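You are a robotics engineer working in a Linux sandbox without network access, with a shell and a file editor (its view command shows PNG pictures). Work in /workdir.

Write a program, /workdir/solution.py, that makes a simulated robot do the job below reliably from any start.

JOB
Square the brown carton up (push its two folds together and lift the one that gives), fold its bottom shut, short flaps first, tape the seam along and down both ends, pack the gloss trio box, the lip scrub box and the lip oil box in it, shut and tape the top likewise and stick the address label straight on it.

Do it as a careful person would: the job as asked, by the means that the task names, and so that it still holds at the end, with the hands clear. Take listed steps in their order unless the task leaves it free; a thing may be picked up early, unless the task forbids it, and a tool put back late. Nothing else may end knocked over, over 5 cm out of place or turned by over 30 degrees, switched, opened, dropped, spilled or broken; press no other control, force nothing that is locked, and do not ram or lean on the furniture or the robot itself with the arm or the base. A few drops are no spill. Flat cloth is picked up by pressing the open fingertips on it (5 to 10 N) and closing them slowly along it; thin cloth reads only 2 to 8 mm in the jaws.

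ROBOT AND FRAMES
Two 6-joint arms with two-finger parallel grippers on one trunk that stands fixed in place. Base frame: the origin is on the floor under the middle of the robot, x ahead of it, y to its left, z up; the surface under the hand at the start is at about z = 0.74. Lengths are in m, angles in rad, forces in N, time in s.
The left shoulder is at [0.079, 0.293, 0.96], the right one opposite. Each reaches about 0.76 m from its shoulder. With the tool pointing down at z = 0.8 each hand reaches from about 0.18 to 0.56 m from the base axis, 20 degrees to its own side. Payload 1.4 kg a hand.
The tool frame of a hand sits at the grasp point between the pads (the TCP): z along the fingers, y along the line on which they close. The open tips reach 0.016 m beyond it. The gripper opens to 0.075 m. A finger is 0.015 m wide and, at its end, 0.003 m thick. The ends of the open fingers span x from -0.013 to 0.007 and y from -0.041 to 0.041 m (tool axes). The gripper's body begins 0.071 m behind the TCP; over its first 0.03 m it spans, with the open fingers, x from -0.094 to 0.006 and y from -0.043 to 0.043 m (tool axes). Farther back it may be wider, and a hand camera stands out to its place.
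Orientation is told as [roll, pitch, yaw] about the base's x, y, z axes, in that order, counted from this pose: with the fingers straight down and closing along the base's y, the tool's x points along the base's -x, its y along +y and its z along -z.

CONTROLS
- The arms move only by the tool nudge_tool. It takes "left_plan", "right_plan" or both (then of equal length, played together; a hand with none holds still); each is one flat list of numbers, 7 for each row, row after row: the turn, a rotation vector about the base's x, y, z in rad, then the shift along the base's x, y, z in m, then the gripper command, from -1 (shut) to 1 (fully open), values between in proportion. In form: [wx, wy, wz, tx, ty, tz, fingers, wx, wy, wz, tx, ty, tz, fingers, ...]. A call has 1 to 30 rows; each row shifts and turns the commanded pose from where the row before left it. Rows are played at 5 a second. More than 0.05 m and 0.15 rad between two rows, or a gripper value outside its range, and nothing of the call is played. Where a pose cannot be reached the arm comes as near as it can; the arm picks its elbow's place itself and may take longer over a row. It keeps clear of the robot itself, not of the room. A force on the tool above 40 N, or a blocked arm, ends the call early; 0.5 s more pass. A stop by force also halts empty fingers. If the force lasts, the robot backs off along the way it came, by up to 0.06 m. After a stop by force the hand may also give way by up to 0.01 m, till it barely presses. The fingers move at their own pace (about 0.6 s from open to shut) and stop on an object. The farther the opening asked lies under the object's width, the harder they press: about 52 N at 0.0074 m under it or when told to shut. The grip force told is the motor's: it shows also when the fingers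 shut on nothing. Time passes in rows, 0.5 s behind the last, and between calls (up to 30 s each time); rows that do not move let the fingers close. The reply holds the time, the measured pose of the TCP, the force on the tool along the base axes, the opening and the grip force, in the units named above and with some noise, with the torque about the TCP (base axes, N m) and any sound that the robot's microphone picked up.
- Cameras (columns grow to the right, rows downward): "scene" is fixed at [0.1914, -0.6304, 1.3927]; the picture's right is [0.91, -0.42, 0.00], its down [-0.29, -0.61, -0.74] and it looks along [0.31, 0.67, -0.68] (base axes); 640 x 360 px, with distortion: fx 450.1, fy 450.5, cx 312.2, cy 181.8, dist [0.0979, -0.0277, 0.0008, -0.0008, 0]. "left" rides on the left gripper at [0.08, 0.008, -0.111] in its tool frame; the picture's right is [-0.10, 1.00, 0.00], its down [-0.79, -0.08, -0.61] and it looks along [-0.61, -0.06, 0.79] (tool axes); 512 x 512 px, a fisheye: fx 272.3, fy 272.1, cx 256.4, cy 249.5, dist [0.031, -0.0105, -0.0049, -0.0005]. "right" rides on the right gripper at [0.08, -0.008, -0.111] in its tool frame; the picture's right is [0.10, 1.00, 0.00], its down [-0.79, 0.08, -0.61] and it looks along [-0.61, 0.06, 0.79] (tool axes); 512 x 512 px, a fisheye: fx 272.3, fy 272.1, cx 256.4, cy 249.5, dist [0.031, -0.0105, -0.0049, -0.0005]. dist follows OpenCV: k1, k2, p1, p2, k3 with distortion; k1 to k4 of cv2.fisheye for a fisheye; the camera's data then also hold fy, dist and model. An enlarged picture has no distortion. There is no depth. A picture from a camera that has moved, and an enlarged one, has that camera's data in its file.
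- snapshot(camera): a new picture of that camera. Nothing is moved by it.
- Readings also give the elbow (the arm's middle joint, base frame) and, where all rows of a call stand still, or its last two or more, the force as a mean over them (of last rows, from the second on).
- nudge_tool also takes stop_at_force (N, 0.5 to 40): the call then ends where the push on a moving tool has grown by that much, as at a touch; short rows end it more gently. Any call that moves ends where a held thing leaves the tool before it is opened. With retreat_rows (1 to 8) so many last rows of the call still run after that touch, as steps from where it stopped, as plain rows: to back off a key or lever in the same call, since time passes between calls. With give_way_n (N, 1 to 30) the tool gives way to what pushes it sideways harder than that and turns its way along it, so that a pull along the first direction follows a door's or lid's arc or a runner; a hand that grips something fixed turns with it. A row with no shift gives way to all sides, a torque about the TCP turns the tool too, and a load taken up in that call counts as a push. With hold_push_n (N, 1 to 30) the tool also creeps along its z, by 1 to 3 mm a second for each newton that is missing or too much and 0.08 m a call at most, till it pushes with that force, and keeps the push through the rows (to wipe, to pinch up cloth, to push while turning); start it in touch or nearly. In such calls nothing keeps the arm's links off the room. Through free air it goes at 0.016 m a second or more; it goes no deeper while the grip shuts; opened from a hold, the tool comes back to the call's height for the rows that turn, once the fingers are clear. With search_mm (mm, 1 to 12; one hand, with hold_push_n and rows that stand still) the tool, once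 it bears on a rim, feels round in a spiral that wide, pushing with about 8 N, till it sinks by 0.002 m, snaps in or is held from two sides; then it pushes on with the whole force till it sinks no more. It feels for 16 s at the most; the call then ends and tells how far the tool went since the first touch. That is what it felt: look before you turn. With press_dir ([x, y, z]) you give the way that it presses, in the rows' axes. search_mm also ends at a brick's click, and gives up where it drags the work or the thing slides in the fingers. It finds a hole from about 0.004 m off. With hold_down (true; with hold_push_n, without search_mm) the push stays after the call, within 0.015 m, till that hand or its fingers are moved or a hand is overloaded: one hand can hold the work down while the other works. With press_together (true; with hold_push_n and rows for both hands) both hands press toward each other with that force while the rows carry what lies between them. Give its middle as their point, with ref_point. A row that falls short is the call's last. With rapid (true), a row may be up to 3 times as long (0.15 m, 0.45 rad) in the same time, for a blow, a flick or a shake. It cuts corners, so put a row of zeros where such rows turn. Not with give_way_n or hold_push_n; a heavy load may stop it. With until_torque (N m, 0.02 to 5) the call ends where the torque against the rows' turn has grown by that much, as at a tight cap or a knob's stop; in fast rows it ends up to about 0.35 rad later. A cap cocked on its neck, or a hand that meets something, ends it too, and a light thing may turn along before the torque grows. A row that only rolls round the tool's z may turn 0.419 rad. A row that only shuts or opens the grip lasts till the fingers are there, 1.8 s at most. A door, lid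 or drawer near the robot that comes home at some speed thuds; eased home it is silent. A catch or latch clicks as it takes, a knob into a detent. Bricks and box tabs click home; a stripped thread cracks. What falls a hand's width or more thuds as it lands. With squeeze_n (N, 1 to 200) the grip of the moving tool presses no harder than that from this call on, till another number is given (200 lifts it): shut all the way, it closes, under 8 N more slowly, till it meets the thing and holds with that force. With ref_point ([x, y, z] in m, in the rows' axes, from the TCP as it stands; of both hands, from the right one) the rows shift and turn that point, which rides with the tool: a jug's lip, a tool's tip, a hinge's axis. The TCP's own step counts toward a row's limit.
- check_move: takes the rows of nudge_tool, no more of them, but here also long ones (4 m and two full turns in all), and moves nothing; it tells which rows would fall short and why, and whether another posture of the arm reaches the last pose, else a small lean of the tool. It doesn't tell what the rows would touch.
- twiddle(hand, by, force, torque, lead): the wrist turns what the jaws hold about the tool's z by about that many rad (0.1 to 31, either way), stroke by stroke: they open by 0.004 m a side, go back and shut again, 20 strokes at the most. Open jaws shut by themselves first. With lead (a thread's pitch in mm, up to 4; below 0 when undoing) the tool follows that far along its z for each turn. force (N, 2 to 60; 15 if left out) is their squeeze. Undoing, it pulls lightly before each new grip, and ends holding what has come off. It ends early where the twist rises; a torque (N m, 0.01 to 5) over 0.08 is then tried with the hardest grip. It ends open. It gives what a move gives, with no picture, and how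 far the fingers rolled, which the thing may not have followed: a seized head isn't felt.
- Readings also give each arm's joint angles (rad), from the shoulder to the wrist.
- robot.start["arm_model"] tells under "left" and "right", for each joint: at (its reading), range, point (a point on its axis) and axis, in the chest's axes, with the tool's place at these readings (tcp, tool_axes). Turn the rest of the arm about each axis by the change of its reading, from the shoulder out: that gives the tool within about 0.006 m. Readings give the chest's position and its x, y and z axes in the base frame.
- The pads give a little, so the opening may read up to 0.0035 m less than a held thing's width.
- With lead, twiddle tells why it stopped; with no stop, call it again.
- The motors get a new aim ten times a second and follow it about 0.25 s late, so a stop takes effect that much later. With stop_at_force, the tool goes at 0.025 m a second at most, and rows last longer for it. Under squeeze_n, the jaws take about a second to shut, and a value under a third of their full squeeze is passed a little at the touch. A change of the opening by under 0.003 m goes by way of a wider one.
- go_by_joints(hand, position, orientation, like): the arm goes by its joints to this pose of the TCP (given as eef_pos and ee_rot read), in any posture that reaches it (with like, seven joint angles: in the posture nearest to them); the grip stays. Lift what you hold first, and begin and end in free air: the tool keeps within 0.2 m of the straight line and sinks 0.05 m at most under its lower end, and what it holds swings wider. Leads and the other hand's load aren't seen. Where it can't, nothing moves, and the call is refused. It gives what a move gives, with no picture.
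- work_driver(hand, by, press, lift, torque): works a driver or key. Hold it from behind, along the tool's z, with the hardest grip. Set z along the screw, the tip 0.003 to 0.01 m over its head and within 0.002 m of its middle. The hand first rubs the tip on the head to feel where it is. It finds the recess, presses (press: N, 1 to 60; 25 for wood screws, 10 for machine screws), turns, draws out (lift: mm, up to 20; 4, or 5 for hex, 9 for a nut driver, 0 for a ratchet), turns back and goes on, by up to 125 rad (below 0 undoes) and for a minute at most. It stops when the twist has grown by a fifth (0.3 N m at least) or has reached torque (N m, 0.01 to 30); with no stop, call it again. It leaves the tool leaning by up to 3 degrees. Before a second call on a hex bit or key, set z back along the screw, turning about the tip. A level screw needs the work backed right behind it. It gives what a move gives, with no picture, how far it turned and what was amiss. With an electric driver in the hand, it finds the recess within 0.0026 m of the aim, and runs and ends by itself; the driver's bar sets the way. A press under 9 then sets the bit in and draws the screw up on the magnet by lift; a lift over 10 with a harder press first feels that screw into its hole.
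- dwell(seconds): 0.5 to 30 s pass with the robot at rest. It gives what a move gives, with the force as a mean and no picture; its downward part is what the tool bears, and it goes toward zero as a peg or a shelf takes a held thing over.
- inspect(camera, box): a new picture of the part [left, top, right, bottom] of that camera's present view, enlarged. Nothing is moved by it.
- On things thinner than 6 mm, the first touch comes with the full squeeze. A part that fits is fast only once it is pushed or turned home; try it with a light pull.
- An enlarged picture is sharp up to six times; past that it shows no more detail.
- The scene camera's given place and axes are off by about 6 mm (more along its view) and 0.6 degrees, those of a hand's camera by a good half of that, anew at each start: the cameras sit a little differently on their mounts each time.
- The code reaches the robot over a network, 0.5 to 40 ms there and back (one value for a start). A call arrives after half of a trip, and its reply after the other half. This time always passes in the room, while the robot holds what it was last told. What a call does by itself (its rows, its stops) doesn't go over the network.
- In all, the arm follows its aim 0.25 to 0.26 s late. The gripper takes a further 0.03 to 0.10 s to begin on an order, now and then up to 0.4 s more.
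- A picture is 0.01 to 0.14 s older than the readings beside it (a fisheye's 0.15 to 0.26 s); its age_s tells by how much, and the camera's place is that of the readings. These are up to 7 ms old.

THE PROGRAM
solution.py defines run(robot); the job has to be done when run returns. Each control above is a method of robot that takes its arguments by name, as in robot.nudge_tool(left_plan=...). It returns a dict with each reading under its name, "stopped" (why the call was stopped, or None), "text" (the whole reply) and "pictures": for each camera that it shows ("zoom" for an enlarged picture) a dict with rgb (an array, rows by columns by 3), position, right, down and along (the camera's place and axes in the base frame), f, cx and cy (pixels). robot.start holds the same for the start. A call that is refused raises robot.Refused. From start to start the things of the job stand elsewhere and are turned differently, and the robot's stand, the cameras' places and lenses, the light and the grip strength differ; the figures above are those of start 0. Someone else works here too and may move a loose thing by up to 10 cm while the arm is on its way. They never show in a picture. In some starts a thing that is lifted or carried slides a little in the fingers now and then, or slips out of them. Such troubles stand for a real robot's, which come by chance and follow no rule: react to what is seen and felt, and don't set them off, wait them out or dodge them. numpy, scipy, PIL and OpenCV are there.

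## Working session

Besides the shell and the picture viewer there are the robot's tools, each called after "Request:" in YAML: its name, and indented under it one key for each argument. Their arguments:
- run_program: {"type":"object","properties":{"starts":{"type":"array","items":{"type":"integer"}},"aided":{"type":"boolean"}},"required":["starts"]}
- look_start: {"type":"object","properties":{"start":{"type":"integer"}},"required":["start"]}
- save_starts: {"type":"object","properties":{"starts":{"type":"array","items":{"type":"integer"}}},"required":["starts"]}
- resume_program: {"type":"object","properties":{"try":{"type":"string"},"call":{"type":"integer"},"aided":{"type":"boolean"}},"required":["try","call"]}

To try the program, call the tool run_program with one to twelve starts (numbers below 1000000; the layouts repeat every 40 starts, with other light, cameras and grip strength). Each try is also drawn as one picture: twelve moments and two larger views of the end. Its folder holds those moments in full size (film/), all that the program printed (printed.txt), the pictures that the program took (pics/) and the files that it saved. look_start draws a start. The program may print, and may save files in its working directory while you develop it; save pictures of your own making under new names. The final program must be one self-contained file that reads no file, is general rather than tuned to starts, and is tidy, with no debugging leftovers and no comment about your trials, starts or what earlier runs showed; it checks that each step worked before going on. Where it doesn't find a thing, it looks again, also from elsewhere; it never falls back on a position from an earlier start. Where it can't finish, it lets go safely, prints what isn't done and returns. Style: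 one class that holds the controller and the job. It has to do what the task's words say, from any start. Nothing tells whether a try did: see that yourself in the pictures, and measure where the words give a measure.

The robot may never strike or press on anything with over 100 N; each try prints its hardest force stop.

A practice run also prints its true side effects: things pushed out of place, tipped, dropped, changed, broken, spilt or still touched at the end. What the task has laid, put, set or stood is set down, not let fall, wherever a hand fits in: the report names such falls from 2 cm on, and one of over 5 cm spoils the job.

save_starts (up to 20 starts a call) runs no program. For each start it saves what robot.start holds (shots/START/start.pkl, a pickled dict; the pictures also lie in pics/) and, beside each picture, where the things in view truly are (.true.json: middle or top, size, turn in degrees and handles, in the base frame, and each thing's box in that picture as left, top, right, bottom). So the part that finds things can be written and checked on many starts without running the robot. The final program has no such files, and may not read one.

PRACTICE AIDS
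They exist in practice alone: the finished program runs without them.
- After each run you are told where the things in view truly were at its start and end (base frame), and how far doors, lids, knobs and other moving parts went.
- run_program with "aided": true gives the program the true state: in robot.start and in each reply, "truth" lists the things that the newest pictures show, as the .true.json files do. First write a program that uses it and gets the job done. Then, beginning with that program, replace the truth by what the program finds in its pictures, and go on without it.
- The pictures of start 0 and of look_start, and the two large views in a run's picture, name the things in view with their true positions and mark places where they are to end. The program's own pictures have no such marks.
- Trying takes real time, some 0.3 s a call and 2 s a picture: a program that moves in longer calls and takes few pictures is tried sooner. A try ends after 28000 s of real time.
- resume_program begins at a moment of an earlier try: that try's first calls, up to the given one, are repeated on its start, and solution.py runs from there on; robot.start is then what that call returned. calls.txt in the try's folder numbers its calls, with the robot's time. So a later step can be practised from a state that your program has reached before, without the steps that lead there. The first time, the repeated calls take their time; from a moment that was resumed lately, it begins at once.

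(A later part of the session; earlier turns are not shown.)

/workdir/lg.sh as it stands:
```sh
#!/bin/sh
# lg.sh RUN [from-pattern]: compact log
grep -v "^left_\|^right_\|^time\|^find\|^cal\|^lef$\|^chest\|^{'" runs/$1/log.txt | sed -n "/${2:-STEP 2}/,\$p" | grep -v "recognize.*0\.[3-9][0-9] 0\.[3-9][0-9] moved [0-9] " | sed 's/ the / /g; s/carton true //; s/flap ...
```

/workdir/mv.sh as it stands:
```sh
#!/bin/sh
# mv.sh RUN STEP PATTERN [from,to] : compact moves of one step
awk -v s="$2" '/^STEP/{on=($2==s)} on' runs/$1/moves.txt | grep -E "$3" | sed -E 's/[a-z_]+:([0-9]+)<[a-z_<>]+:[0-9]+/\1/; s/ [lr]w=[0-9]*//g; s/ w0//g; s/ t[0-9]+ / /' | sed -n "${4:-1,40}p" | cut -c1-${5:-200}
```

```bash
cd /workdir && for s in 253 255 243; do echo == $s; ./lg.sh 059_start$s "STEP 4" 170 | grep -v "^recognize\|^fit" | head -30; done; ./mv.sh 059_start292 4 "." 1,45 230
```

```text
== 253
S4 202 t413
  #45 recognize flat carton 0.69 0.27 moved 5 err -4,2 -0.1 at 300,-148 -120 locate:1203
   slide flat carton 290,-140,747 [('-160,0,2', (10, 0)), ('160,0,2', (-12, 90))]
  #47 recognize flat carton 0.73 0.26 moved 13 err -1,-1 -0.0 at 295,-139 -92 locate:1203
  #49 299,-70,823 u-7,-100,0 skew 7 1,0,0,0/0,1,0,0 | guess off -1,22,1 0,0,2 | fit 0.49/4 err -1,0,0 0,0,0 0 1,4,3,-1 open_tube:1577
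S5 245 t516
  #51 429,-46,871 u4,-100,0 skew 14 1,0,-2,1/0,-1,0,1 | guess off -39,6,-1 0,0,-3 | fit 0.58/2 err 3,-2,-1 0,0,0 -0 -1,-1,-1,-1 lead_carton:1611
  #53 383,-37,871 u0,-100,0 skew 14 1,0,-2,-1/0,-1,0,1 | guess off 7,-3,-1 0,0,0 | fit 0.56/3 err 5,-1,-1 0,0,0 -0 -2,-1,1,-2 lead_carton:1611
S6 276 t596
END call 280 t613
== 255
S4 195 t399
  #44 recognize flat carton 0.68 0.26 moved 2 err -1,0 0.3 at 299,-178 -109 locate:1203
   slide flat carton 310,-180,747 [('-160,0,2', (10, 0)), ('160,0,2', (-12, -90))]
  #46 recognize flat carton 0.69 0.24 moved 21 err 3,2 0.0 at 318,-176 -87 locate:1203
TROUBLE T neither fold gives ['square:1511', 'open_tube:1562']
  #48 315,-167,746 u5,-100,0 skew 88 0,0,0,0/0,0,0,0 | guess off 3,-9,0 0,0,0 | fit 0.48/6 err -1,0,3 0,0,0 -1 -1,2,-1,2 work:2139
TROUBLE T neither fold gives ['square:1511', 'open_tube:1562']
  #52 316,-156,746 u2,-100,0 skew 88 0,0,0,0/0,0,0,0 | guess off -7,-8,0 0,0,2 | fit 0.46/6 err -4,1,2 0,0,-1 -1 3,0,-3,1 work:2139
   slide flat carton 310,-180,747 [('-160,0,2', (10, 0)), ('160,0,2', (10, 45))]
  #56 recognize flat carton 0.67 0.30 moved 14 err 0,4 0.0 at 318,-176 -89 locate:1203
TROUBLE T neither fold gives ['square:1511', 'open_tube:1562']
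  #58 317,-169,746 u1,-100,0 skew 88 0,0,0,0/0,0,0,1 | guess off 1,-7,0 0,0,1 | fit 0.51/6 err 0,1,1 0,0,0 -1 0,-2,2,3 work:2139
  #60 recognize flat carton 0.73 0.26 moved 6 err -3,2 0.3 at 314,-167 -89 locate:1203
  #62 317,-100,823 u-5,-100,0 skew 7 0,0,0,0/0,1,-1,0 | guess off -5,24,1 0,0,4 | fit 0.49/4 err 1,5,1 0,0,0 1 2,0,-1,-1 open_tube:1577
S5 334 t717
  #64 376,-80,871 u0,-100,0 skew 2 0,0,-8,0/0,1,-1,1 | guess off 14,0,-1 0,0,0 | fit 0.58/2 err 0,1,-1 0,0,0 0 0,0,1,-1 lead_carton:1611
S6 348 t760
END call 352 t776
== 243
S4 198 t413
  #44 recognize flat carton 0.71 0.28 moved 5 err 1,-3 -0.4 at 464,-268 -64 locate:1203
   slide flat carton 290,-240,747 [('-160,0,2', (25, 0)), ('160,0,2', (10, 45))]
  #46 recognize flat carton 0.58 0.29 moved 43 err -1,1 -0.0 at 316,-248 -86 locate:1203
   slide flat carton 290,-240,747 [('-160,0,2', (10, 0)), ('160,0,2', (10, 45))]
  #48 recognize flat carton 0.63 0.27 moved 12 err -2,1 -0.1 at 297,-240 -91 locate:1203
TROUBLE T right arm cannot reach its place ['square:1511', 'open_tube:1546', 'meet:972', 'go:947']
  #50 299,-242,746 u-2,-100,0 skew 88 0,0,0,0/0,0,0,0 | guess off -2,1,0 0,0,0 | fit 0.53/6 err 4,0,-1 0,0,0 0 0,-13,-18,21 work:2139
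  #52 recognize flat carton 0.53 0.25 moved 7 err -3,-1 -0.1 at 296,-243 -91 locate:1203
TROUBLE T right arm cannot reach its place ['square:1511', 'open_tube:1546', 'meet:972', 'go:947']
  #54 299,-242,746 u-2,-100,0 skew 88 0,0,0,0/0,0,0,0 | guess off -3,-1,0 0,0,0 | fit 0.51/6 err 3,1,-1 0,0,0 0 0,-3,-12,14 work:2139
  #56 recognize flat carton 0.59 0.26 moved 7 err -3,0 -0.1 at 296,-242 -91 locate:1203
TROUBLE T right arm cannot reach its place ['square:1511', 'open_tube:1546', 'meet:972', 'go:947']
  #58 299,-242,746 u-2,-100,0 skew 88 0,0,0,0/0,0,0,0 | guess off -3,0,0 0,0,0 | fit 0.47/6 err -1,-1,0 0,0,0 -0 1,-1,-3,4 work:2139
  #60 recognize flat carton 0.64 0.25 moved 4 err -3,0 -0.0 at 297,-241 -91 locate:1203
TROUBLE T right arm cannot reach its place ['square:1511', 'open_tube:1546', 'meet:972', 'go:947']
  #62 299,-242,746 u-2,-100,0 skew 88 0,0,0,0/0,0,0,0 | guess off -3,0,0 0,0,0 | fit 0.51/6 err 0,-4,2 0,0,-1 -2 1,0,-2,3 work:2139
END call 304 t680
STEP 4 square the carton up call 187 real 531
188 1203 l:385,-44,1010 lag-1,0,-1 F2,0,-2 off20/2 w75 q-35,37,56,71,117,-48 bw=178
191 1203 r:305,-324,986 lag2,0,3 F1,-1,2 off4/3 w75 q-34,1,114,70,52,34 bw=178
194 972 l:501,-62,800 lag2,-1,1 F-7,8,1 off14/2 q-40,63,50,42,90,-1 bw=178
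195 972 r:319,-325,799 lag3,-2,1 F2,-1,3 off9/1 q-6,14,132,25,90,0 bw=178
196 1404 l:498,-60,760 lag5,-3,6 F1,0,6 off49/6 q-40,66,53,37,90,-1 r:315,-325,763 lag8,-2,3 F-1,0,11 off14/2 q-6,21,134,16,91,0 bw=178
197 1406 l:473,-51,762 lag-3,-5,4 F8,-5,2 off16/3 q-41,58,70,27,89,-1 r:323,-339,763 lag-1,-1,2 F-2,2,5 off11/2 q-8,21,133,15,91,0 bw=178
198 1406 l:437,-47,763 lag-1,-4,4 F6,-3,2 off20/4 q-44,52,81,22,90,-1 r:323,-351,763 lag0,0,2 F-2,3,4 off14/4 q-11,21,133,16,91,0 bw=178
199 1406 l:400,-43,763 lag1,-5,3 F5,-4,0 off20/4 q-46,46,92,18,90,-1 r:325,-359,763 lag0,0,2 F-3,2,4 off15/4 q-13,22,132,16,91,0 bw=178
200 1406 l:362,-44,763 lag3,-3,3 F6,-4,1 off18/3 q-50,42,99,15,90,-1 r:326,-367,763 lag1,1,2 F-2,3,4 off16/4 q-14,23,131,16,91,0 bw=178
201 1406 l:328,-45,764 lag2,-4,2 F5,-2,1 off19/3 q-53,39,106,11,90,-1 r:329,-370,763 lag2,0,2 F-1,2,4 off17/5 q-15,23,130,17,91,0 bw=178
202 1409 l:323,-55,807 lag7,6,-1 F0,-1,-3 off17/2 q-54,33,104,18,91,-1 r:321,-369,806 lag10,-2,0 F0,0,-3 off12/1 q-15,16,128,28,91,0 bw=178
203 1203 l:308,-111,979 lag1,0,0 F0,0,-4 off18/3 w75 q-49,26,81,53,107,-93 bw=178
206 1203 r:263,-282,984 lag0,1,-1 F3,0,1 off8/3 w75 q-28,-27,133,68,63,92 bw=178
209 972 l:330,13,794 lag3,-1,1 F0,0,2 off13/2 q-35,33,111,21,110,-39 bw=178
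211 972 r:331,-417,790 lag3,-3,2 F0,-1,2 off9/2 q-26,24,120,45,73,-117 bw=178
212 769 r:334,-420,792 lag0,0,1 F-3,2,0 off6/1 q-26,24,119,45,73,-117 bw=178
213 1547 l:325,14,752 lag7,-6,3 F-1,4,6 off20/2 q-36,40,112,15,110,-39 r:328,-415,750 lag6,-1,2 F0,-1,7 off12/1 q-25,30,122,37,73,-117 bw=178
214 1550 r:328,-415,751 lag7,-2,2 F2,-2,0 off2/1 q-25,30,122,38,73,-116 bw=178
215 1552 r:332,-383,755 lag2,-6,-3 F3,-3,-2 off8/2 q-20,28,125,35,71,-112 bw=178
216 1539 l:327,10,753 lag5,-2,-1 F-3,17,9 off69/16 q-36,40,112,14,110,-39 r:331,-378,755 lag3,-14,-4 F-2,-10,4 off62/16 q-21,29,124,37,69,-113 bw=178
217 1539 l:327,10,754 lag5,-1,-2 F-2,17,6 off75/17 q-36,40,112,14,110,-39 r:340,-364,816 lag-7,-15,-5 F1,-11,0 off55/12 q-15,16,123,44,72,-107 bw=155
218 1539 l:328,8,754 lag4,0,-2 F-1,22,4 off116/26 q-36,40,112,13,110,-39 r:340,-361,820 lag-7,-18,-9 F1,-18,4 off83/20 q-15,16,123,45,72,-106 bw=154
219 1539 l:331,10,754 lag2,-1,-3 F3,6,-2 off48/12 q-34,40,115,8,115,-38 r:339,-330,870 lag-6,-12,-5 F0,-7,2 off25/6 q-5,7,121,52,77,-96 bw=132
220 1539 l:330,11,752 lag2,-1,-1 F0,4,3 off15/6 q-32,40,118,2,119,-38 r:341,-255,910 lag-8,-13,-3 F-4,-4,3 off15/3 q16,6,113,59,88,-75 bw=101
221 1539 l:331,11,751 lag1,1,-2 F0,2,3 off8/3 q-30,41,122,-8,126,-38 r:340,-203,912 lag-7,-15,-1 F-4,-4,1 off9/2 q25,10,109,59,88,-66 bw=81
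222 1569 l:330,6,758 lag3,7,-9 F-1,2,1 off13/4 q-30,41,122,-9,129,-38 r:337,-192,909 lag-5,-15,2 F-2,-2,5 off15/3 q27,11,108,59,88,-64 bw=73
223 1570 l:331,127,944 lag1,1,-2 F-1,-1,-2 off10/2 q-19,11,105,56,114,-21 bw=74
224 1571 r:336,-118,870 lag-3,14,-13 F-4,-8,14 off42/5 q40,25,100,56,93,-50 bw=45
226 1573 r:334,-286,956 lag-1,3,-1 F0,1,-2 off11/1 q12,3,106,70,91,-78 bw=95
227 1277 l:323,17,988 lag0,0,0 F0,0,-2 off18/3 w75 q-31,10,102,45,121,-43 bw=95
230 1277 r:270,-174,1033 lag2,1,0 F0,-2,-2 off13/3 w75 q39,-15,106,69,93,-43 bw=95
```

```bash
cd /workdir && cat src/bb_things.py
```

```text
# ---------------------------------------------------------------- the things

# Half the size of a thing that stands on the table, its colours, its coloured rectangles, the turns at which it is sought,
# and a function that gives its edges and solids for an eye; all in its own frame.
Thing = namedtuple('Thing', 'half colours marks turns shape')
# A level rectangle of one colour; a framed one has another colour all round it.
Mark = namedtuple('Mark', 'colour middle half framed', defaults=(True,))


def block(centre, half):
    return Box(vec(*centre), np.eye(3), vec(*half))


def flat_shape(eye):
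    """Edges and creases of the flat carton; x runs from the fold under its upper short wall to the other fold."""
    def at(x, y):
        return vec(x, y, min((x + .19) / .16, 1) * .0056)

    edges = [edge(at(.19, -.048), at(.19, .048), EX, STEP), edge(at(-.03, -.045), at(-.03, .045), EX, LINE)]
    for k in (1, -1):
        edges += [edge(at(.188, k * .052), at(.188, k * .128), EX, STEP),
                  edge(at(-.187, k * .0465), at(-.033, k * .0465), EY, LINE),
                  edge(at(-.027, k * .05), at(.187, k * .05), EY, LINE),
                  edge(at(-.03, k * .055), at(-.03, k * .125), EX, LINE)]
        facing = (eye[1] * k - .13) / eye[2]
        if facing < 0:
            edges += [edge(at(-.027, k * .13), at(.187, k * .13), EY * k, STEP),
                      edge(at(-.187, k * .1265), at(-.033, k * .1265), EY * k, STEP)]
        else:
            edges += [edge(vec(-.187, k * .13, -.007), vec(.027, k * .13, -.007), EY * k, STEP)]
        if facing > .3:
            edges += [edge(at(-.027, k * .13), at(.187, k * .13), -EY * k, STEP)]
    height = -.007 * (eye[0] < -.19)
    return joined(edges + [edge(vec(-.189, -.125, height), vec(-.189, .125, height), -EX, STEP)]), []


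def plain_box(colour, *half):
    box = block((0, 0, 0), half)
    return Thing(box.half, [colour], [Mark(colour, (0, 0, z), half[:2]) for z in (half[2], -half[2])],
                 np.arange(-90, 90, 9) * (.5 if half[0] == half[1] else 1), lambda eye: (edges_of([box], .007), [box]))


ROLLER, ROLL, GUN_WEIGHT = vec(.141, -.05, 0), vec(.036, .009, 0), 4.5
HANDLE = block((-.0915, -.017, 0), (.0615, .0105, .017))
GUN_EDGES = joined([circle(ROLL + EZ * .024, .052, 40), circle(ROLL + EZ * .0243, .036, 32),
                    circle(ROLL + EZ * .028, .0134, 12), circle(ROLLER + EZ * .025, .012, 12), edges_of([HANDLE], .009)])
GUN_BALLS = np.array([[x, -.017, 0, .019] for x in (-.14, -.11, -.08, -.05)]
                     + [[*(ROLL + heading(a) * .026), .032] for a in range(0, 360, 60)]
                     + [[x, y, z, .012] for x, y in ((.141, -.05), (.118, -.034), (.1, -.02)) for z in (-.018, .018)])
LABEL = block((0, -.026, .0375), (.038, .057, .0002))
FEEDER = block((0, .004, 0), (.06, .055, .037))
BOXES = ('gloss trio box', 'lip scrub box', 'lip oil box')
THINGS = {
    'flat carton': Thing(vec(.19, .13, .007), ['card'], [Mark('card', (0, 0, 0), (.19, .13))], range(-88, 90, 4), flat_shape),
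    'gloss trio box': plain_box('pink', .0525, .025, .013),
    'lip oil box': plain_box('yellow', .0475, .016, .016),
    'lip scrub box': plain_box('green', .026, .026, .02),
    'lip scrub top': plain_box('green', .026, .026, .0002),
    'tape gun': Thing(vec(.154, .063, .029), ['red', 'tape', 'black'],
                      [Mark('red', (.036, .009, .026), (.034, .034)), Mark('red', (-.09, -.017, .015), (.06, .012))],
                      range(-180, 180, 6), lambda eye: (GUN_EDGES, [HANDLE, block(ROLL, (.04, .04, .022))])),
    'label feeder': Thing(vec(.06, .085, .038), ['white', 'black'],
                          [Mark('white', LABEL.c, LABEL.half[:2]), Mark('black', (0, .045, .037), (.055, .011), False)]
                          + [Mark('black', (x, 0, .037), (.009, .05), False) for x in (-.05, .05)],
                          range(-90, 90, 6), lambda eye: (edges_of([LABEL, FEEDER], .009), [LABEL, FEEDER])),
    'label': plain_box('white', .057, .038, .0002),
    'table': Thing(vec(.36, .6, 0), [], [Mark('wood', (0, 0, 0), (.36, .6), False)], range(-60, 60, 2), None),
    'leaflet': Thing(vec(.21, .03, 0), [], [Mark('white', (0, .03, 0), (.21, .03)), Mark('wood', (0, -.015, 0), (.21, .015), False)],
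                     range(-21, 22, 3), None)}

# The set-up carton: the middle of its walls; its axes, along its long walls, across them and along the tube; how far
# it is off square; and the angles of the two short and the two long flaps, at the upper and at the lower end.
Carton = namedtuple('Carton', 'c R skew flaps')
BOARD, FLAP, TOP = .0035, .08, .0535
# The flap that each hand folds.
FLAP_OF = {'short': {'right': 0, 'left': 1}, 'long': {'left': 2, 'right': 3}}
# The angles of an end's flaps at the stages of shutting it.
STAGES = OPEN, *_ = (0, 0, 0, 0), (50, 50, 0, 0), (86, 86, 0, 0), (88, 88, 52, 52), (90, 90, 90, 90)


def panels(carton):
    """The carton's walls and flaps, by name."""
    (u, f, w), found = carton.R.T, {}
    across, square = mix(f, u, carton.skew), mix(u, -f, carton.skew)
    for i, (middle, inward) in enumerate(((u * .11, -square), (u * -.11, square), (across * .08, -f), (across * -.08, f))):
        kind, width, height = ('short', .08, .0465) if i < 2 else ('long', .11, .05)
        side = np.cross(w, inward)
        found[f'carton wall {i}'] = Box(carton.c + middle - inward * BOARD / 2, np.stack([inward, side, w], 1),
                                        vec(BOARD / 2, width + .002, height))
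        for end, out, angle in zip(('upper', 'lower'), (w, -w), carton.flaps[:, i]):
            along, face = mix(out, inward, angle), mix(inward, -out, angle)
            found[f'carton {end} {kind} flap {i}'] = Box(
                carton.c + middle + out * height + along * FLAP / 2 - face * BOARD / 2,
                np.stack([face, side, along], 1), vec(BOARD / 2, width - .002, FLAP / 2))
    return found


def settled(carton):
    """The carton, set down on the table."""
    lowest = min(box.c[2] - np.abs(box.R[2]) @ box.half for box in panels(carton).values())
    return carton._replace(c=carton.c + EZ * (TABLE - lowest))


def lying(flat, skew):
    """The tube that the flat carton makes when its lower wall stays in place; its bottom counts as the upper end."""
    u, w, _ = flat.R.T
    return settled(Carton(flat.c - u * .08 * (1 - sin(skew)), np.c_[u, EZ, -w], skew, np.zeros((2, 4))))


def faced_up(carton):
    """A standing carton with the end that is on top as its upper end and its long axis pointing to the right."""
    c, R, skew, flaps = carton
    if R[2, 2] < -.5:
        R, skew, flaps = R * vec(1, -1, -1), -skew, flaps[::-1, [0, 1, 3, 2]]
    if R[2, 2] > .5 and R[:, 0] @ heading(-60) < 0:
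        R, flaps = R * vec(-1, -1, 1), flaps[:, [1, 0, 3, 2]]
    return Carton(c, R, skew, flaps)


def stowed(carton, name, yaw=0):
    """A box at its place in the carton."""
    (across, over), half = STOWAGE[name], THINGS[name].half
    return Box(carton.c + carton.R @ vec(0, across, over + half[2] - .0465), carton.R @ yawed(yaw), half)


def on(box, grasp, lift=0, force=None):
    """The waypoint for a grasp that is given in the frame of the box."""
    return Way(box.c + box.R @ grasp.p + EZ * lift, box.R @ grasp.R, grasp.grip, force)


def lifts(grasp, *boxes):
    """The waypoints for a grasp, over each of the boxes and at it."""
    return [on(box, grasp, lift) for box in boxes for lift in (.07, 0)]


def between(a, b, share):
    """The box or carton a, part of the way to b."""
    return a._replace(c=a.c + (b.c - a.c) * share, R=turn(turn_of(b.R @ a.R.T) * share) @ a.R)


def apart(a, b):
    """How far the farthest corner of a box lies from where it was."""
    return length(corners(a) - corners(b)).max()


def finger_on(h, box, hold, lift=0, force=None):
    """Shut fingers on a point of the box, leaning away from their arm's root and rolled as the hold tells."""
    point, lean, roll = hold
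    p = box.c + box.R @ point
    out = unit(at_height(p - ARMS[h].root, 0))
    return poke(p + EZ * lift, frame_zx(mix(-EZ, out, lean), -out) @ yawed(roll), -EZ, force)


def holds_at(points):
    return [(point, lean, roll) for point in points for lean in (10, 25, 38, 48, -12, -28, 57, 65) for roll in (0, 45, -45, 90, -90)]


def balls_of(name):
    """The balls that cover a thing that is carried, in its own frame."""
    return GUN_BALLS if name == 'tape gun' else np.c_[corners(block((0, 0, 0), THINGS[name].half - .008)), [.008] * 8]


def symmetries(name):
    """The turns that leave a small box as it was."""
    return range(0, 360, 90 if THINGS[name].half[0] == THINGS[name].half[1] else 180)


def grasps_on(name, leans):
    """The ways to take a small box across its width, in its own frame."""
    half = THINGS[name].half
    return [Way(EZ * max(.024 - half[2], half[2] - .004), frame_zy(mix(-EZ, heading(yaw), lean), heading(yaw + 90)), 1)
            for lean in leans for yaw in symmetries(name)]


def flap_pinches(carton, bend):
    """The ways to pinch one of the carton's upper long flaps, bent outward by that much, in the carton's frame."""
    pinches = []
    for along, lean, side, flip in product((0, -.045, .045, -.075, .075), PINCH_LEANS, (1, -1), (1, -1)):
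        flap = mix(EZ, -EY * side, carton.flaps[0, 2 + (side < 0)] - bend)
        R = frame_zy(mix(-flap, EX, lean), np.cross(flap, EX) * flip)
        pinches.append(Way(vec(along, .0815 * side, .05) + flap * .062, R, .4))
    return pinches


def gun_grasps(side):
    """The ways to take the gun's handle: with the hand's camera toward the nose (-1) or away from it (1)."""
    return [Way(vec(-.045, -.017, -.004), frame_zy(mix(-EZ, EX, lean), EY * side), .6)
            for lean in ((15, 20, 10) if side < 0 else (0, 10, 20, 30, -10, 40))]


# Balls that cover the flat carton, and these with the room that squaring it up takes.
FLAT_BALLS = np.array([[x, y, 0, .06] for x in np.linspace(-.15, .15, 5) for y in (-.09, 0, .09)])
SQUARING_BALLS = np.vstack([FLAT_BALLS, [[-.225, y, 0, .07] for y in (-.085, .085)], [[-.28, .045, .04, .07], [.2, 0, 0, .07]]])
ACROSS, ASLANT = -90, -32
# Where a kind of work is best done: a place or that of other work, the carton's yaw, balls that cover the room that it takes,
# the least distance from the table's edge, and the greatest from the left arm's root.
Work = namedtuple('Work', 'wish yaw balls margin reach')
WORK = {'squaring': Work((.41, -.14), ACROSS, SQUARING_BALLS, .11, 1),
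        'short flaps': Work((.39, -.01), ACROSS, np.array([[0, 0, 0, .17]]), .095, 1),
        'long flaps': Work((.42, -.04), ASLANT, np.array([[0, 0, 0, .19]]), .13, 1),
        'packing': Work('short flaps', ACROSS, np.array([[x, y, 0, .06] for x in (-.075, .075) for y in (-.045, .045)]), .085, .445)}
# The table, as far as it might reach, and the robot's own trunk.
FIXTURES = {'table': block((.6, 0, TABLE - .1), (1, 2, .1)), 'trunk': block((-.025, 0, .86), (.197, .425, .025)),
            'mast': block((-.1, 0, 1.3), (.08, .08, .5))}
# Where each hand works most easily.
HANDY = {'left': vec(.35, .26, TABLE), 'right': vec(.4, -.46, TABLE)}
# The leans of the hand that packs a box, of the hand that only moves it, and of one that pinches a flap.
UPRIGHT = (0, 4, -4)
LEANING = UPRIGHT + (15, -15, 25, -25, 35, -35, 45, -45)
PINCH_LEANS = (0, -15, 15, -30, 30, -45, 45, -60, 60)
# Where each box lies in the carton: across it, and over its floor.
STOWAGE = {'gloss trio box': (-.028, 0), 'lip scrub box': (-.034, .026), 'lip oil box': (.034, 0)}
# Azimuth and pitch of the pictures that give the overview.
GLANCES = {'left': ((-40, 3), (-45, 44), (0, 14), (-10, 44)), 'right': ((-35, 8), (-25, 42), (20, 34), (45, 5))}
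FURTHER_GLANCES = {'left': ((-70, 25), (-25, 25), (15, 0)), 'right': ((-5, 15), (50, 25), (75, 0))}
```

```bash
cd /workdir && ./mv.sh 059_start292 5 "." 1,45 200; ./mv.sh 059_start299 5 "." 1,45 200;  ./mv.sh 059_start253 5 "." 1,22 200; ./mv.sh 059_start281 5 "." 1,12 200; ./mv.sh 059_start255 5 "." 1,12 200
```

```text
STEP 5 stand the carton bottom up call 232 real 616
233 1011 r:295,-411,1009 lag1,1,1 F-3,3,-3 off10/2 w75 q-24,-5,101,69,91,1 bw=95
234 976 l:205,-78,915 lag0,0,0 F1,-1,2 off7/2 w53 q-81,2,138,-15,73,37 bw=95
235 1603 l:242,-77,927 lag0,-2,5 F0,0,-5 off16/2 w53 q-74,2,135,-12,78,41 bw=95
236 1604 l:260,-80,951 lag-1,1,1 F-1,-1,-4 off12/2 q-71,1,130,-6,80,43 bw=97
237 1605 l:444,-68,1013 lag-2,3,-6 F-8,3,-4 off11/2 q-37,39,51,58,125,44 bw=97
238 1607 l:441,-66,981 lag1,1,1 F4,-2,0 off13/2 q-37,37,62,50,126,43 bw=97
239 1608 l:441,-66,981 lag1,1,1 F6,-3,1 off13/2 w38 q-37,37,62,51,126,43 bw=97
240 1609 l:442,-66,1033 lag0,1,-1 F-8,4,-3 off12/2 w38 q-36,41,43,66,126,43 bw=97
241 1277 l:282,-23,1061 lag-1,2,0 F2,-3,3 off5/2 w75 q-67,8,83,62,76,52 bw=97
244 1277 r:255,-204,1059 lag0,1,-1 F2,-2,3 off5/2 w75 q-3,-26,115,68,62,44 bw=97
247 1277 l:223,3,1106 lag3,1,-4 F0,-4,3 off10/2 w75 q-82,0,85,71,61,48 bw=97
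250 1277 r:251,-202,1061 lag0,0,-3 F2,-2,2 off6/1 w75 q1,-32,117,68,69,65 bw=97
253 1011 r:294,-408,1007 lag2,-2,3 F-3,2,-3 off7/1 w75 q-24,-5,102,69,91,1 bw=97
254 976 l:250,-72,913 lag0,0,0 F-3,0,3 off11/1 w53 q-76,7,147,-39,73,56 bw=97
255 1603 l:282,-76,923 lag2,1,2 F-2,1,-5 off14/2 w53 q-70,8,143,-36,78,59 bw=97
256 1604 l:294,-84,957 lag-3,8,-16 F-1,-1,-1 off6/2 w3 q-69,5,140,-34,79,62 bbf=-22 bw=100
257 1605 l:461,-71,1030 lag-22,7,-24 F-6,4,-1 off34/9 w3 q-37,37,54,53,123,45 bbf=-8 bw=101 ftf=9
258 1607 l:434,-66,996 lag7,1,-14 F6,-4,5 off7/1 w3 q-37,34,63,50,126,42 bw=102
259 1608 l:434,-65,995 lag7,0,-14 F0,0,0 off8/1 w38 q-37,34,63,50,126,42 bbf=-6 bw=102
260 1609 l:432,-64,1032 lag10,-1,0 F-7,5,-4 off11/2 w38 q-37,39,47,64,126,42 bbf=-6 bw=102
261 1277 l:260,18,1101 lag-2,0,0 F2,-4,3 off10/2 w74 q-69,-2,86,67,75,51 bbf=-6 bw=102
264 1277 r:294,-169,1051 lag-1,0,-1 F4,1,3 off10/2 w75 q24,-7,95,71,83,1 bbf=-6 bw=102
STEP 5 stand the carton bottom up call 224 real 590
225 1011 r:297,-411,1016 lag-1,1,-6 F2,0,3 off7/2 w75 q-24,-7,102,69,90,0 bw=97
227 976 l:222,-70,914 lag0,1,-2 F0,1,3 off12/1 w53 q-77,3,139,-17,74,41 bw=97
228 1603 l:258,-67,926 lag1,-3,3 F0,-1,-4 off15/2 w53 q-70,3,136,-15,79,45 bw=97
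229 1604 l:279,-76,965 lag-5,6,-15 F-1,-1,-3 off6/3 w3 q-68,1,131,-12,80,49 bbf=-36 bw=103
230 1605 l:455,-65,1060 lag-7,17,-54 F-8,2,4 off61/11 w2 q-35,36,50,54,126,46 bbf=-26 bw=101
231 1607 l:454,-71,1057 lag-6,22,-77 F0,-4,13 off68/11 w2 q-35,33,57,46,129,46 bbf=-24 bw=101
232 1608 l:452,-57,1012 lag-3,7,-31 F0,0,1 off20/3 w37 q-34,35,60,49,127,46 bbf=-16 bw=101
233 1609 l:449,-53,1034 lag1,4,-2 F-9,4,-6 off14/2 w37 q-34,43,40,66,128,47 bbf=-15 bw=102
234 1277 l:326,28,1072 lag0,-1,0 F4,-3,3 off9/2 w75 q-53,7,80,71,88,88 bbf=-15 bw=98
237 1277 r:331,-173,1050 lag0,0,1 F-5,-1,-3 off6/2 w75 q0,0,101,72,52,56 bbf=-15 bw=98
240 1277 l:311,70,1086 lag-1,-1,-6 F2,-2,3 off13/2 w75 q-49,-1,84,74,92,83 bw=98 bbf=-15
243 1277 r:307,-195,970 lag0,1,0 F-1,1,3 off6/1 w75 q-8,0,124,53,41,36 bw=98 bbf=-15
246 1011 r:295,-410,1009 lag1,0,1 F0,0,-3 off11/2 w75 q-24,-6,103,69,90,1 bbf=-15 bw=98
247 976 l:205,-23,918 lag0,-1,-1 F-1,0,4 off9/2 w53 q-65,-13,158,-31,104,47 bbf=-13 bw=97
248 1603 l:245,-30,932 lag-1,-1,2 F-2,0,-4 off12/1 w53 q-56,-9,151,-26,111,50 bbf=-12 bw=97
249 1604 l:265,-40,971 lag-4,7,-18 F-2,0,-1 off10/4 w3 q-54,-11,145,-22,114,54 bbf=-41 bw=104
250 1605 l:459,-61,1049 lag-4,12,-44 F-8,2,3 off47/8 w3 q-30,32,65,36,142,39 bbf=-31 bw=103
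251 1607 l:456,-69,1044 lag-1,20,-64 F-2,-2,15 off83/12 w3 q-30,31,70,29,146,38 bbf=-30 bw=105 ltf=-6
252 1608 l:456,-67,1027 lag0,18,-47 F-1,-2,12 off66/10 w38 q-30,33,71,29,146,38 bbf=-18 bw=106
253 1609 l:452,-53,1033 lag4,3,-2 F-9,2,-4 off13/2 w38 q-29,35,61,45,143,40 bbf=-15 bw=104
254 1277 l:317,7,1063 lag-1,1,2 F4,-5,2 off12/2 w75 q-58,13,74,73,82,72 bw=106 bbf=-16
257 1277 r:290,-177,1046 lag-1,1,1 F3,-3,3 off6/1 w75 q-2,-19,119,60,52,61 bbf=-16 bw=106
260 1277 l:282,9,1034 lag-1,-1,1 F3,-5,3 off8/2 w75 q-62,4,91,63,85,76 bbf=-16 bw=106
263 1277 r:296,-180,1026 lag1,1,-2 F-4,0,-3 off4/2 w75 q3,-2,104,74,59,39 bbf=-16 bw=106
266 1011 r:297,-410,1009 lag-2,0,1 F0,0,-3 off14/3 w75 q-24,-6,103,69,90,1 bbf=-16 bw=106
267 976 l:183,-73,920 lag1,1,3 F1,0,4 off9/2 w53 q-85,5,153,-49,70,52 bbf=-16 bw=106
268 1603 l:221,-71,930 lag-2,-1,-1 F-2,-1,-5 off10/1 w53 q-76,4,152,-49,77,54 bbf=-16 bw=106
269 1604 l:226,-72,942 lag-1,1,-4 F-2,0,-4 off7/1 w3 q-75,1,151,-46,79,56 bbf=-29 bw=109 ftf=3
270 1605 l:472,-51,1005 lag-4,1,0 F-7,2,-4 off6/3 w3 q-28,48,44,57,145,37 bbf=-21 bw=101
271 1607 l:467,-48,983 lag1,-2,-4 F10,-3,4 off10/2 w3 q-27,46,53,51,146,36 bbf=-16 bw=101
272 1608 l:467,-48,984 lag0,-1,-4 F8,-4,1 off10/2 w38 q-27,46,53,50,146,36 bbf=-16 bw=101
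273 1609 l:470,-49,1029 lag-2,-1,1 F-9,2,-4 off11/3 w38 q-27,51,33,65,146,37 bbf=-16 bw=101
274 1277 l:310,40,1090 lag-1,1,-1 F3,-3,4 off10/2 w75 q-56,0,85,69,84,88 bbf=-16 bw=101
277 1277 r:269,-181,1061 lag0,-1,0 F4,0,4 off3/2 w75 q18,-21,107,66,69,-9 bbf=-16 bw=101
STEP 5 stand the carton bottom up call 245 real 623
246 1011 r:296,-409,1009 lag-1,0,1 F-3,2,-3 off10/2 w75 q-23,-5,101,69,92,1 bw=97
247 976 l:155,-61,911 lag-1,0,0 F0,0,3 off9/2 w53 q-91,-2,144,-16,65,35 bw=100
248 1603 l:192,-63,927 lag-1,0,2 F-1,0,-4 off12/1 w53 q-83,-3,142,-14,70,39 bw=100
249 1604 l:212,-69,961 lag-6,6,-11 F-1,-1,-3 off6/3 w5 q-80,-6,138,-11,72,44 bbf=-21 bw=107
250 1605 l:494,-48,1042 lag-27,8,-36 F-5,3,1 off46/11 w2 q-32,39,48,55,124,51 bbf=-3 bw=104
251 1607 l:493,-54,1038 lag-26,15,-58 F7,-3,9 off60/15 w2 q-33,35,57,46,125,51 bbf=4 bw=109
252 1608 l:465,-44,1015 lag3,5,-34 F-1,0,1 off25/5 w38 q-33,36,58,52,127,47 bw=104
253 1609 l:458,-41,1030 lag11,1,2 F-8,4,-3 off9/3 w38 q-33,43,40,69,128,47 bw=104
254 1277 l:308,17,1044 lag0,3,1 F2,-5,2 off6/2 w74 q-61,5,91,59,75,56 bw=104
257 1277 r:347,-199,1038 lag0,1,1 F0,-1,0 off8/3 w75 q-8,7,101,71,43,47 bw=104
260 1011 r:296,-409,1010 lag0,-1,0 F1,1,-2 off13/4 w75 q-24,-5,101,69,91,1 bw=104
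261 976 l:350,-49,1009 lag0,-2,5 F-1,1,0 off14/3 w52 q-47,28,64,66,109,36 bw=104
262 769 l:350,-50,1010 lag0,-2,4 F0,-1,-1 off8/2 w52 q-47,28,63,66,109,36 bw=104
263 769 l:353,-54,1022 lag-3,3,-8 F4,-5,3 off8/2 w52 q-47,27,63,65,109,37 bw=104
264 769 l:350,-51,1017 lag0,0,-3 F0,1,1 off20/4 w52 q-47,27,64,65,109,37 bw=104
265 1603 l:350,-52,982 lag0,1,0 F4,-5,2 off9/2 w52 q-47,26,73,57,109,37 bw=104
266 1604 l:350,-52,982 lag0,1,0 F5,-4,2 off9/2 w2 q-47,26,73,57,109,37 bw=104
267 1605 l:306,-41,985 lag2,1,2 F5,-3,2 off8/2 w2 q-51,18,84,55,109,36 bw=104
268 1607 l:307,-40,984 lag2,0,-2 F3,-4,2 off4/2 w2 q-51,18,84,54,109,36 bw=104
269 1608 l:307,-41,983 lag1,1,-1 F4,-4,2 off5/1 w38 q-51,18,84,54,109,36 bw=104
270 1609 l:308,-40,1034 lag1,0,-2 F-3,4,-4 off8/2 w38 q-50,20,70,67,109,36 bw=104
STEP 5 stand the carton bottom up call 299 real 681
300 1011 r:297,-410,1012 lag-1,0,-2 F0,0,2 off9/2 w75 q-25,-6,102,69,90,0 bw=98
301 976 l:279,-72,912 lag0,-2,1 F1,1,3 off10/2 w53 q-59,6,144,-36,101,47 bw=98
302 1603 l:316,-72,925 lag1,-2,5 F0,0,-4 off19/2 w53 q-54,8,138,-31,107,50 bw=98
303 1604 l:339,-78,960 lag-6,3,-9 F0,-1,-4 off6/2 w5 q-51,7,132,-27,108,53 bbf=-13 bw=106
304 1605 l:475,-10,1010 lag-3,0,-3 F-8,2,-3 off6/3 w2 q-24,33,70,42,143,48 bw=102
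305 1607 l:479,-18,1003 lag-8,8,-22 F5,0,12 off41/6 w3 q-24,33,73,35,144,47 bw=102
308 2113 l:467,-12,976 lag1,0,-1 F-6,1,-1 off2/0 w50 q-24,32,81,31,145,47 bw=102
309 2113 r:296,-410,1011 lag0,0,0 F-2,0,-2 off1/0 w75 q-25,-6,102,69,90,0 bw=102
310 1011 l:320,277,1008 lag-1,1,2 F5,-2,2 off12/2 w75 q-5,-4,101,70,90,0 bw=102
311 1011 r:295,-411,1011 lag0,1,-1 F2,-1,1 off3/2 w75 q-25,-6,102,69,90,-1 bw=102
312 1277 l:364,45,1013 lag1,0,3 F-6,3,-1 off10/2 w75 q-26,14,89,55,116,-43 bw=102
STEP 5 stand the carton bottom up call 334 real 804
335 1011 l:320,276,1010 lag-1,2,1 F1,0,-3 off11/2 w75 q-5,-4,101,69,90,0 bw=97
336 976 r:174,-87,915 lag0,1,1 F2,0,2 off5/1 w53 q85,-46,164,10,115,-31 bw=97
337 1603 r:212,-91,931 lag0,2,1 F-2,2,-4 off8/1 w53 q69,-46,162,9,102,-41 bw=97
338 1604 r:238,-87,968 lag-10,-3,-15 F-1,-1,-1 off16/5 w5 q63,-46,156,10,99,-47 bbf=-27 bw=95
339 1605 r:500,-79,1036 lag-30,-1,-29 F-5,-1,2 off41/12 w3 q18,30,60,64,49,-68 bbf=-5 bw=92
340 1607 r:463,-76,1006 lag9,-4,-24 F5,1,7 off18/4 w3 q18,29,67,66,45,-63 bw=92
341 1608 r:459,-77,999 lag14,-4,-18 F1,-1,1 off10/2 w38 q18,30,68,66,45,-63 bbf=-8 bw=92
342 1609 r:458,-77,1031 lag15,-4,1 F-8,-2,-5 off8/3 w38 q18,35,53,80,45,-63 bbf=-8 bw=92
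343 1277 l:283,-11,1059 lag0,-1,2 F0,1,1 off11/4 w75 q-68,9,84,62,68,53 bbf=-8 bw=92
346 1277 r:290,-201,1032 lag-1,0,0 F3,0,4 off4/2 w75 q8,-23,115,59,63,-14 bbf=-8 bw=92
```

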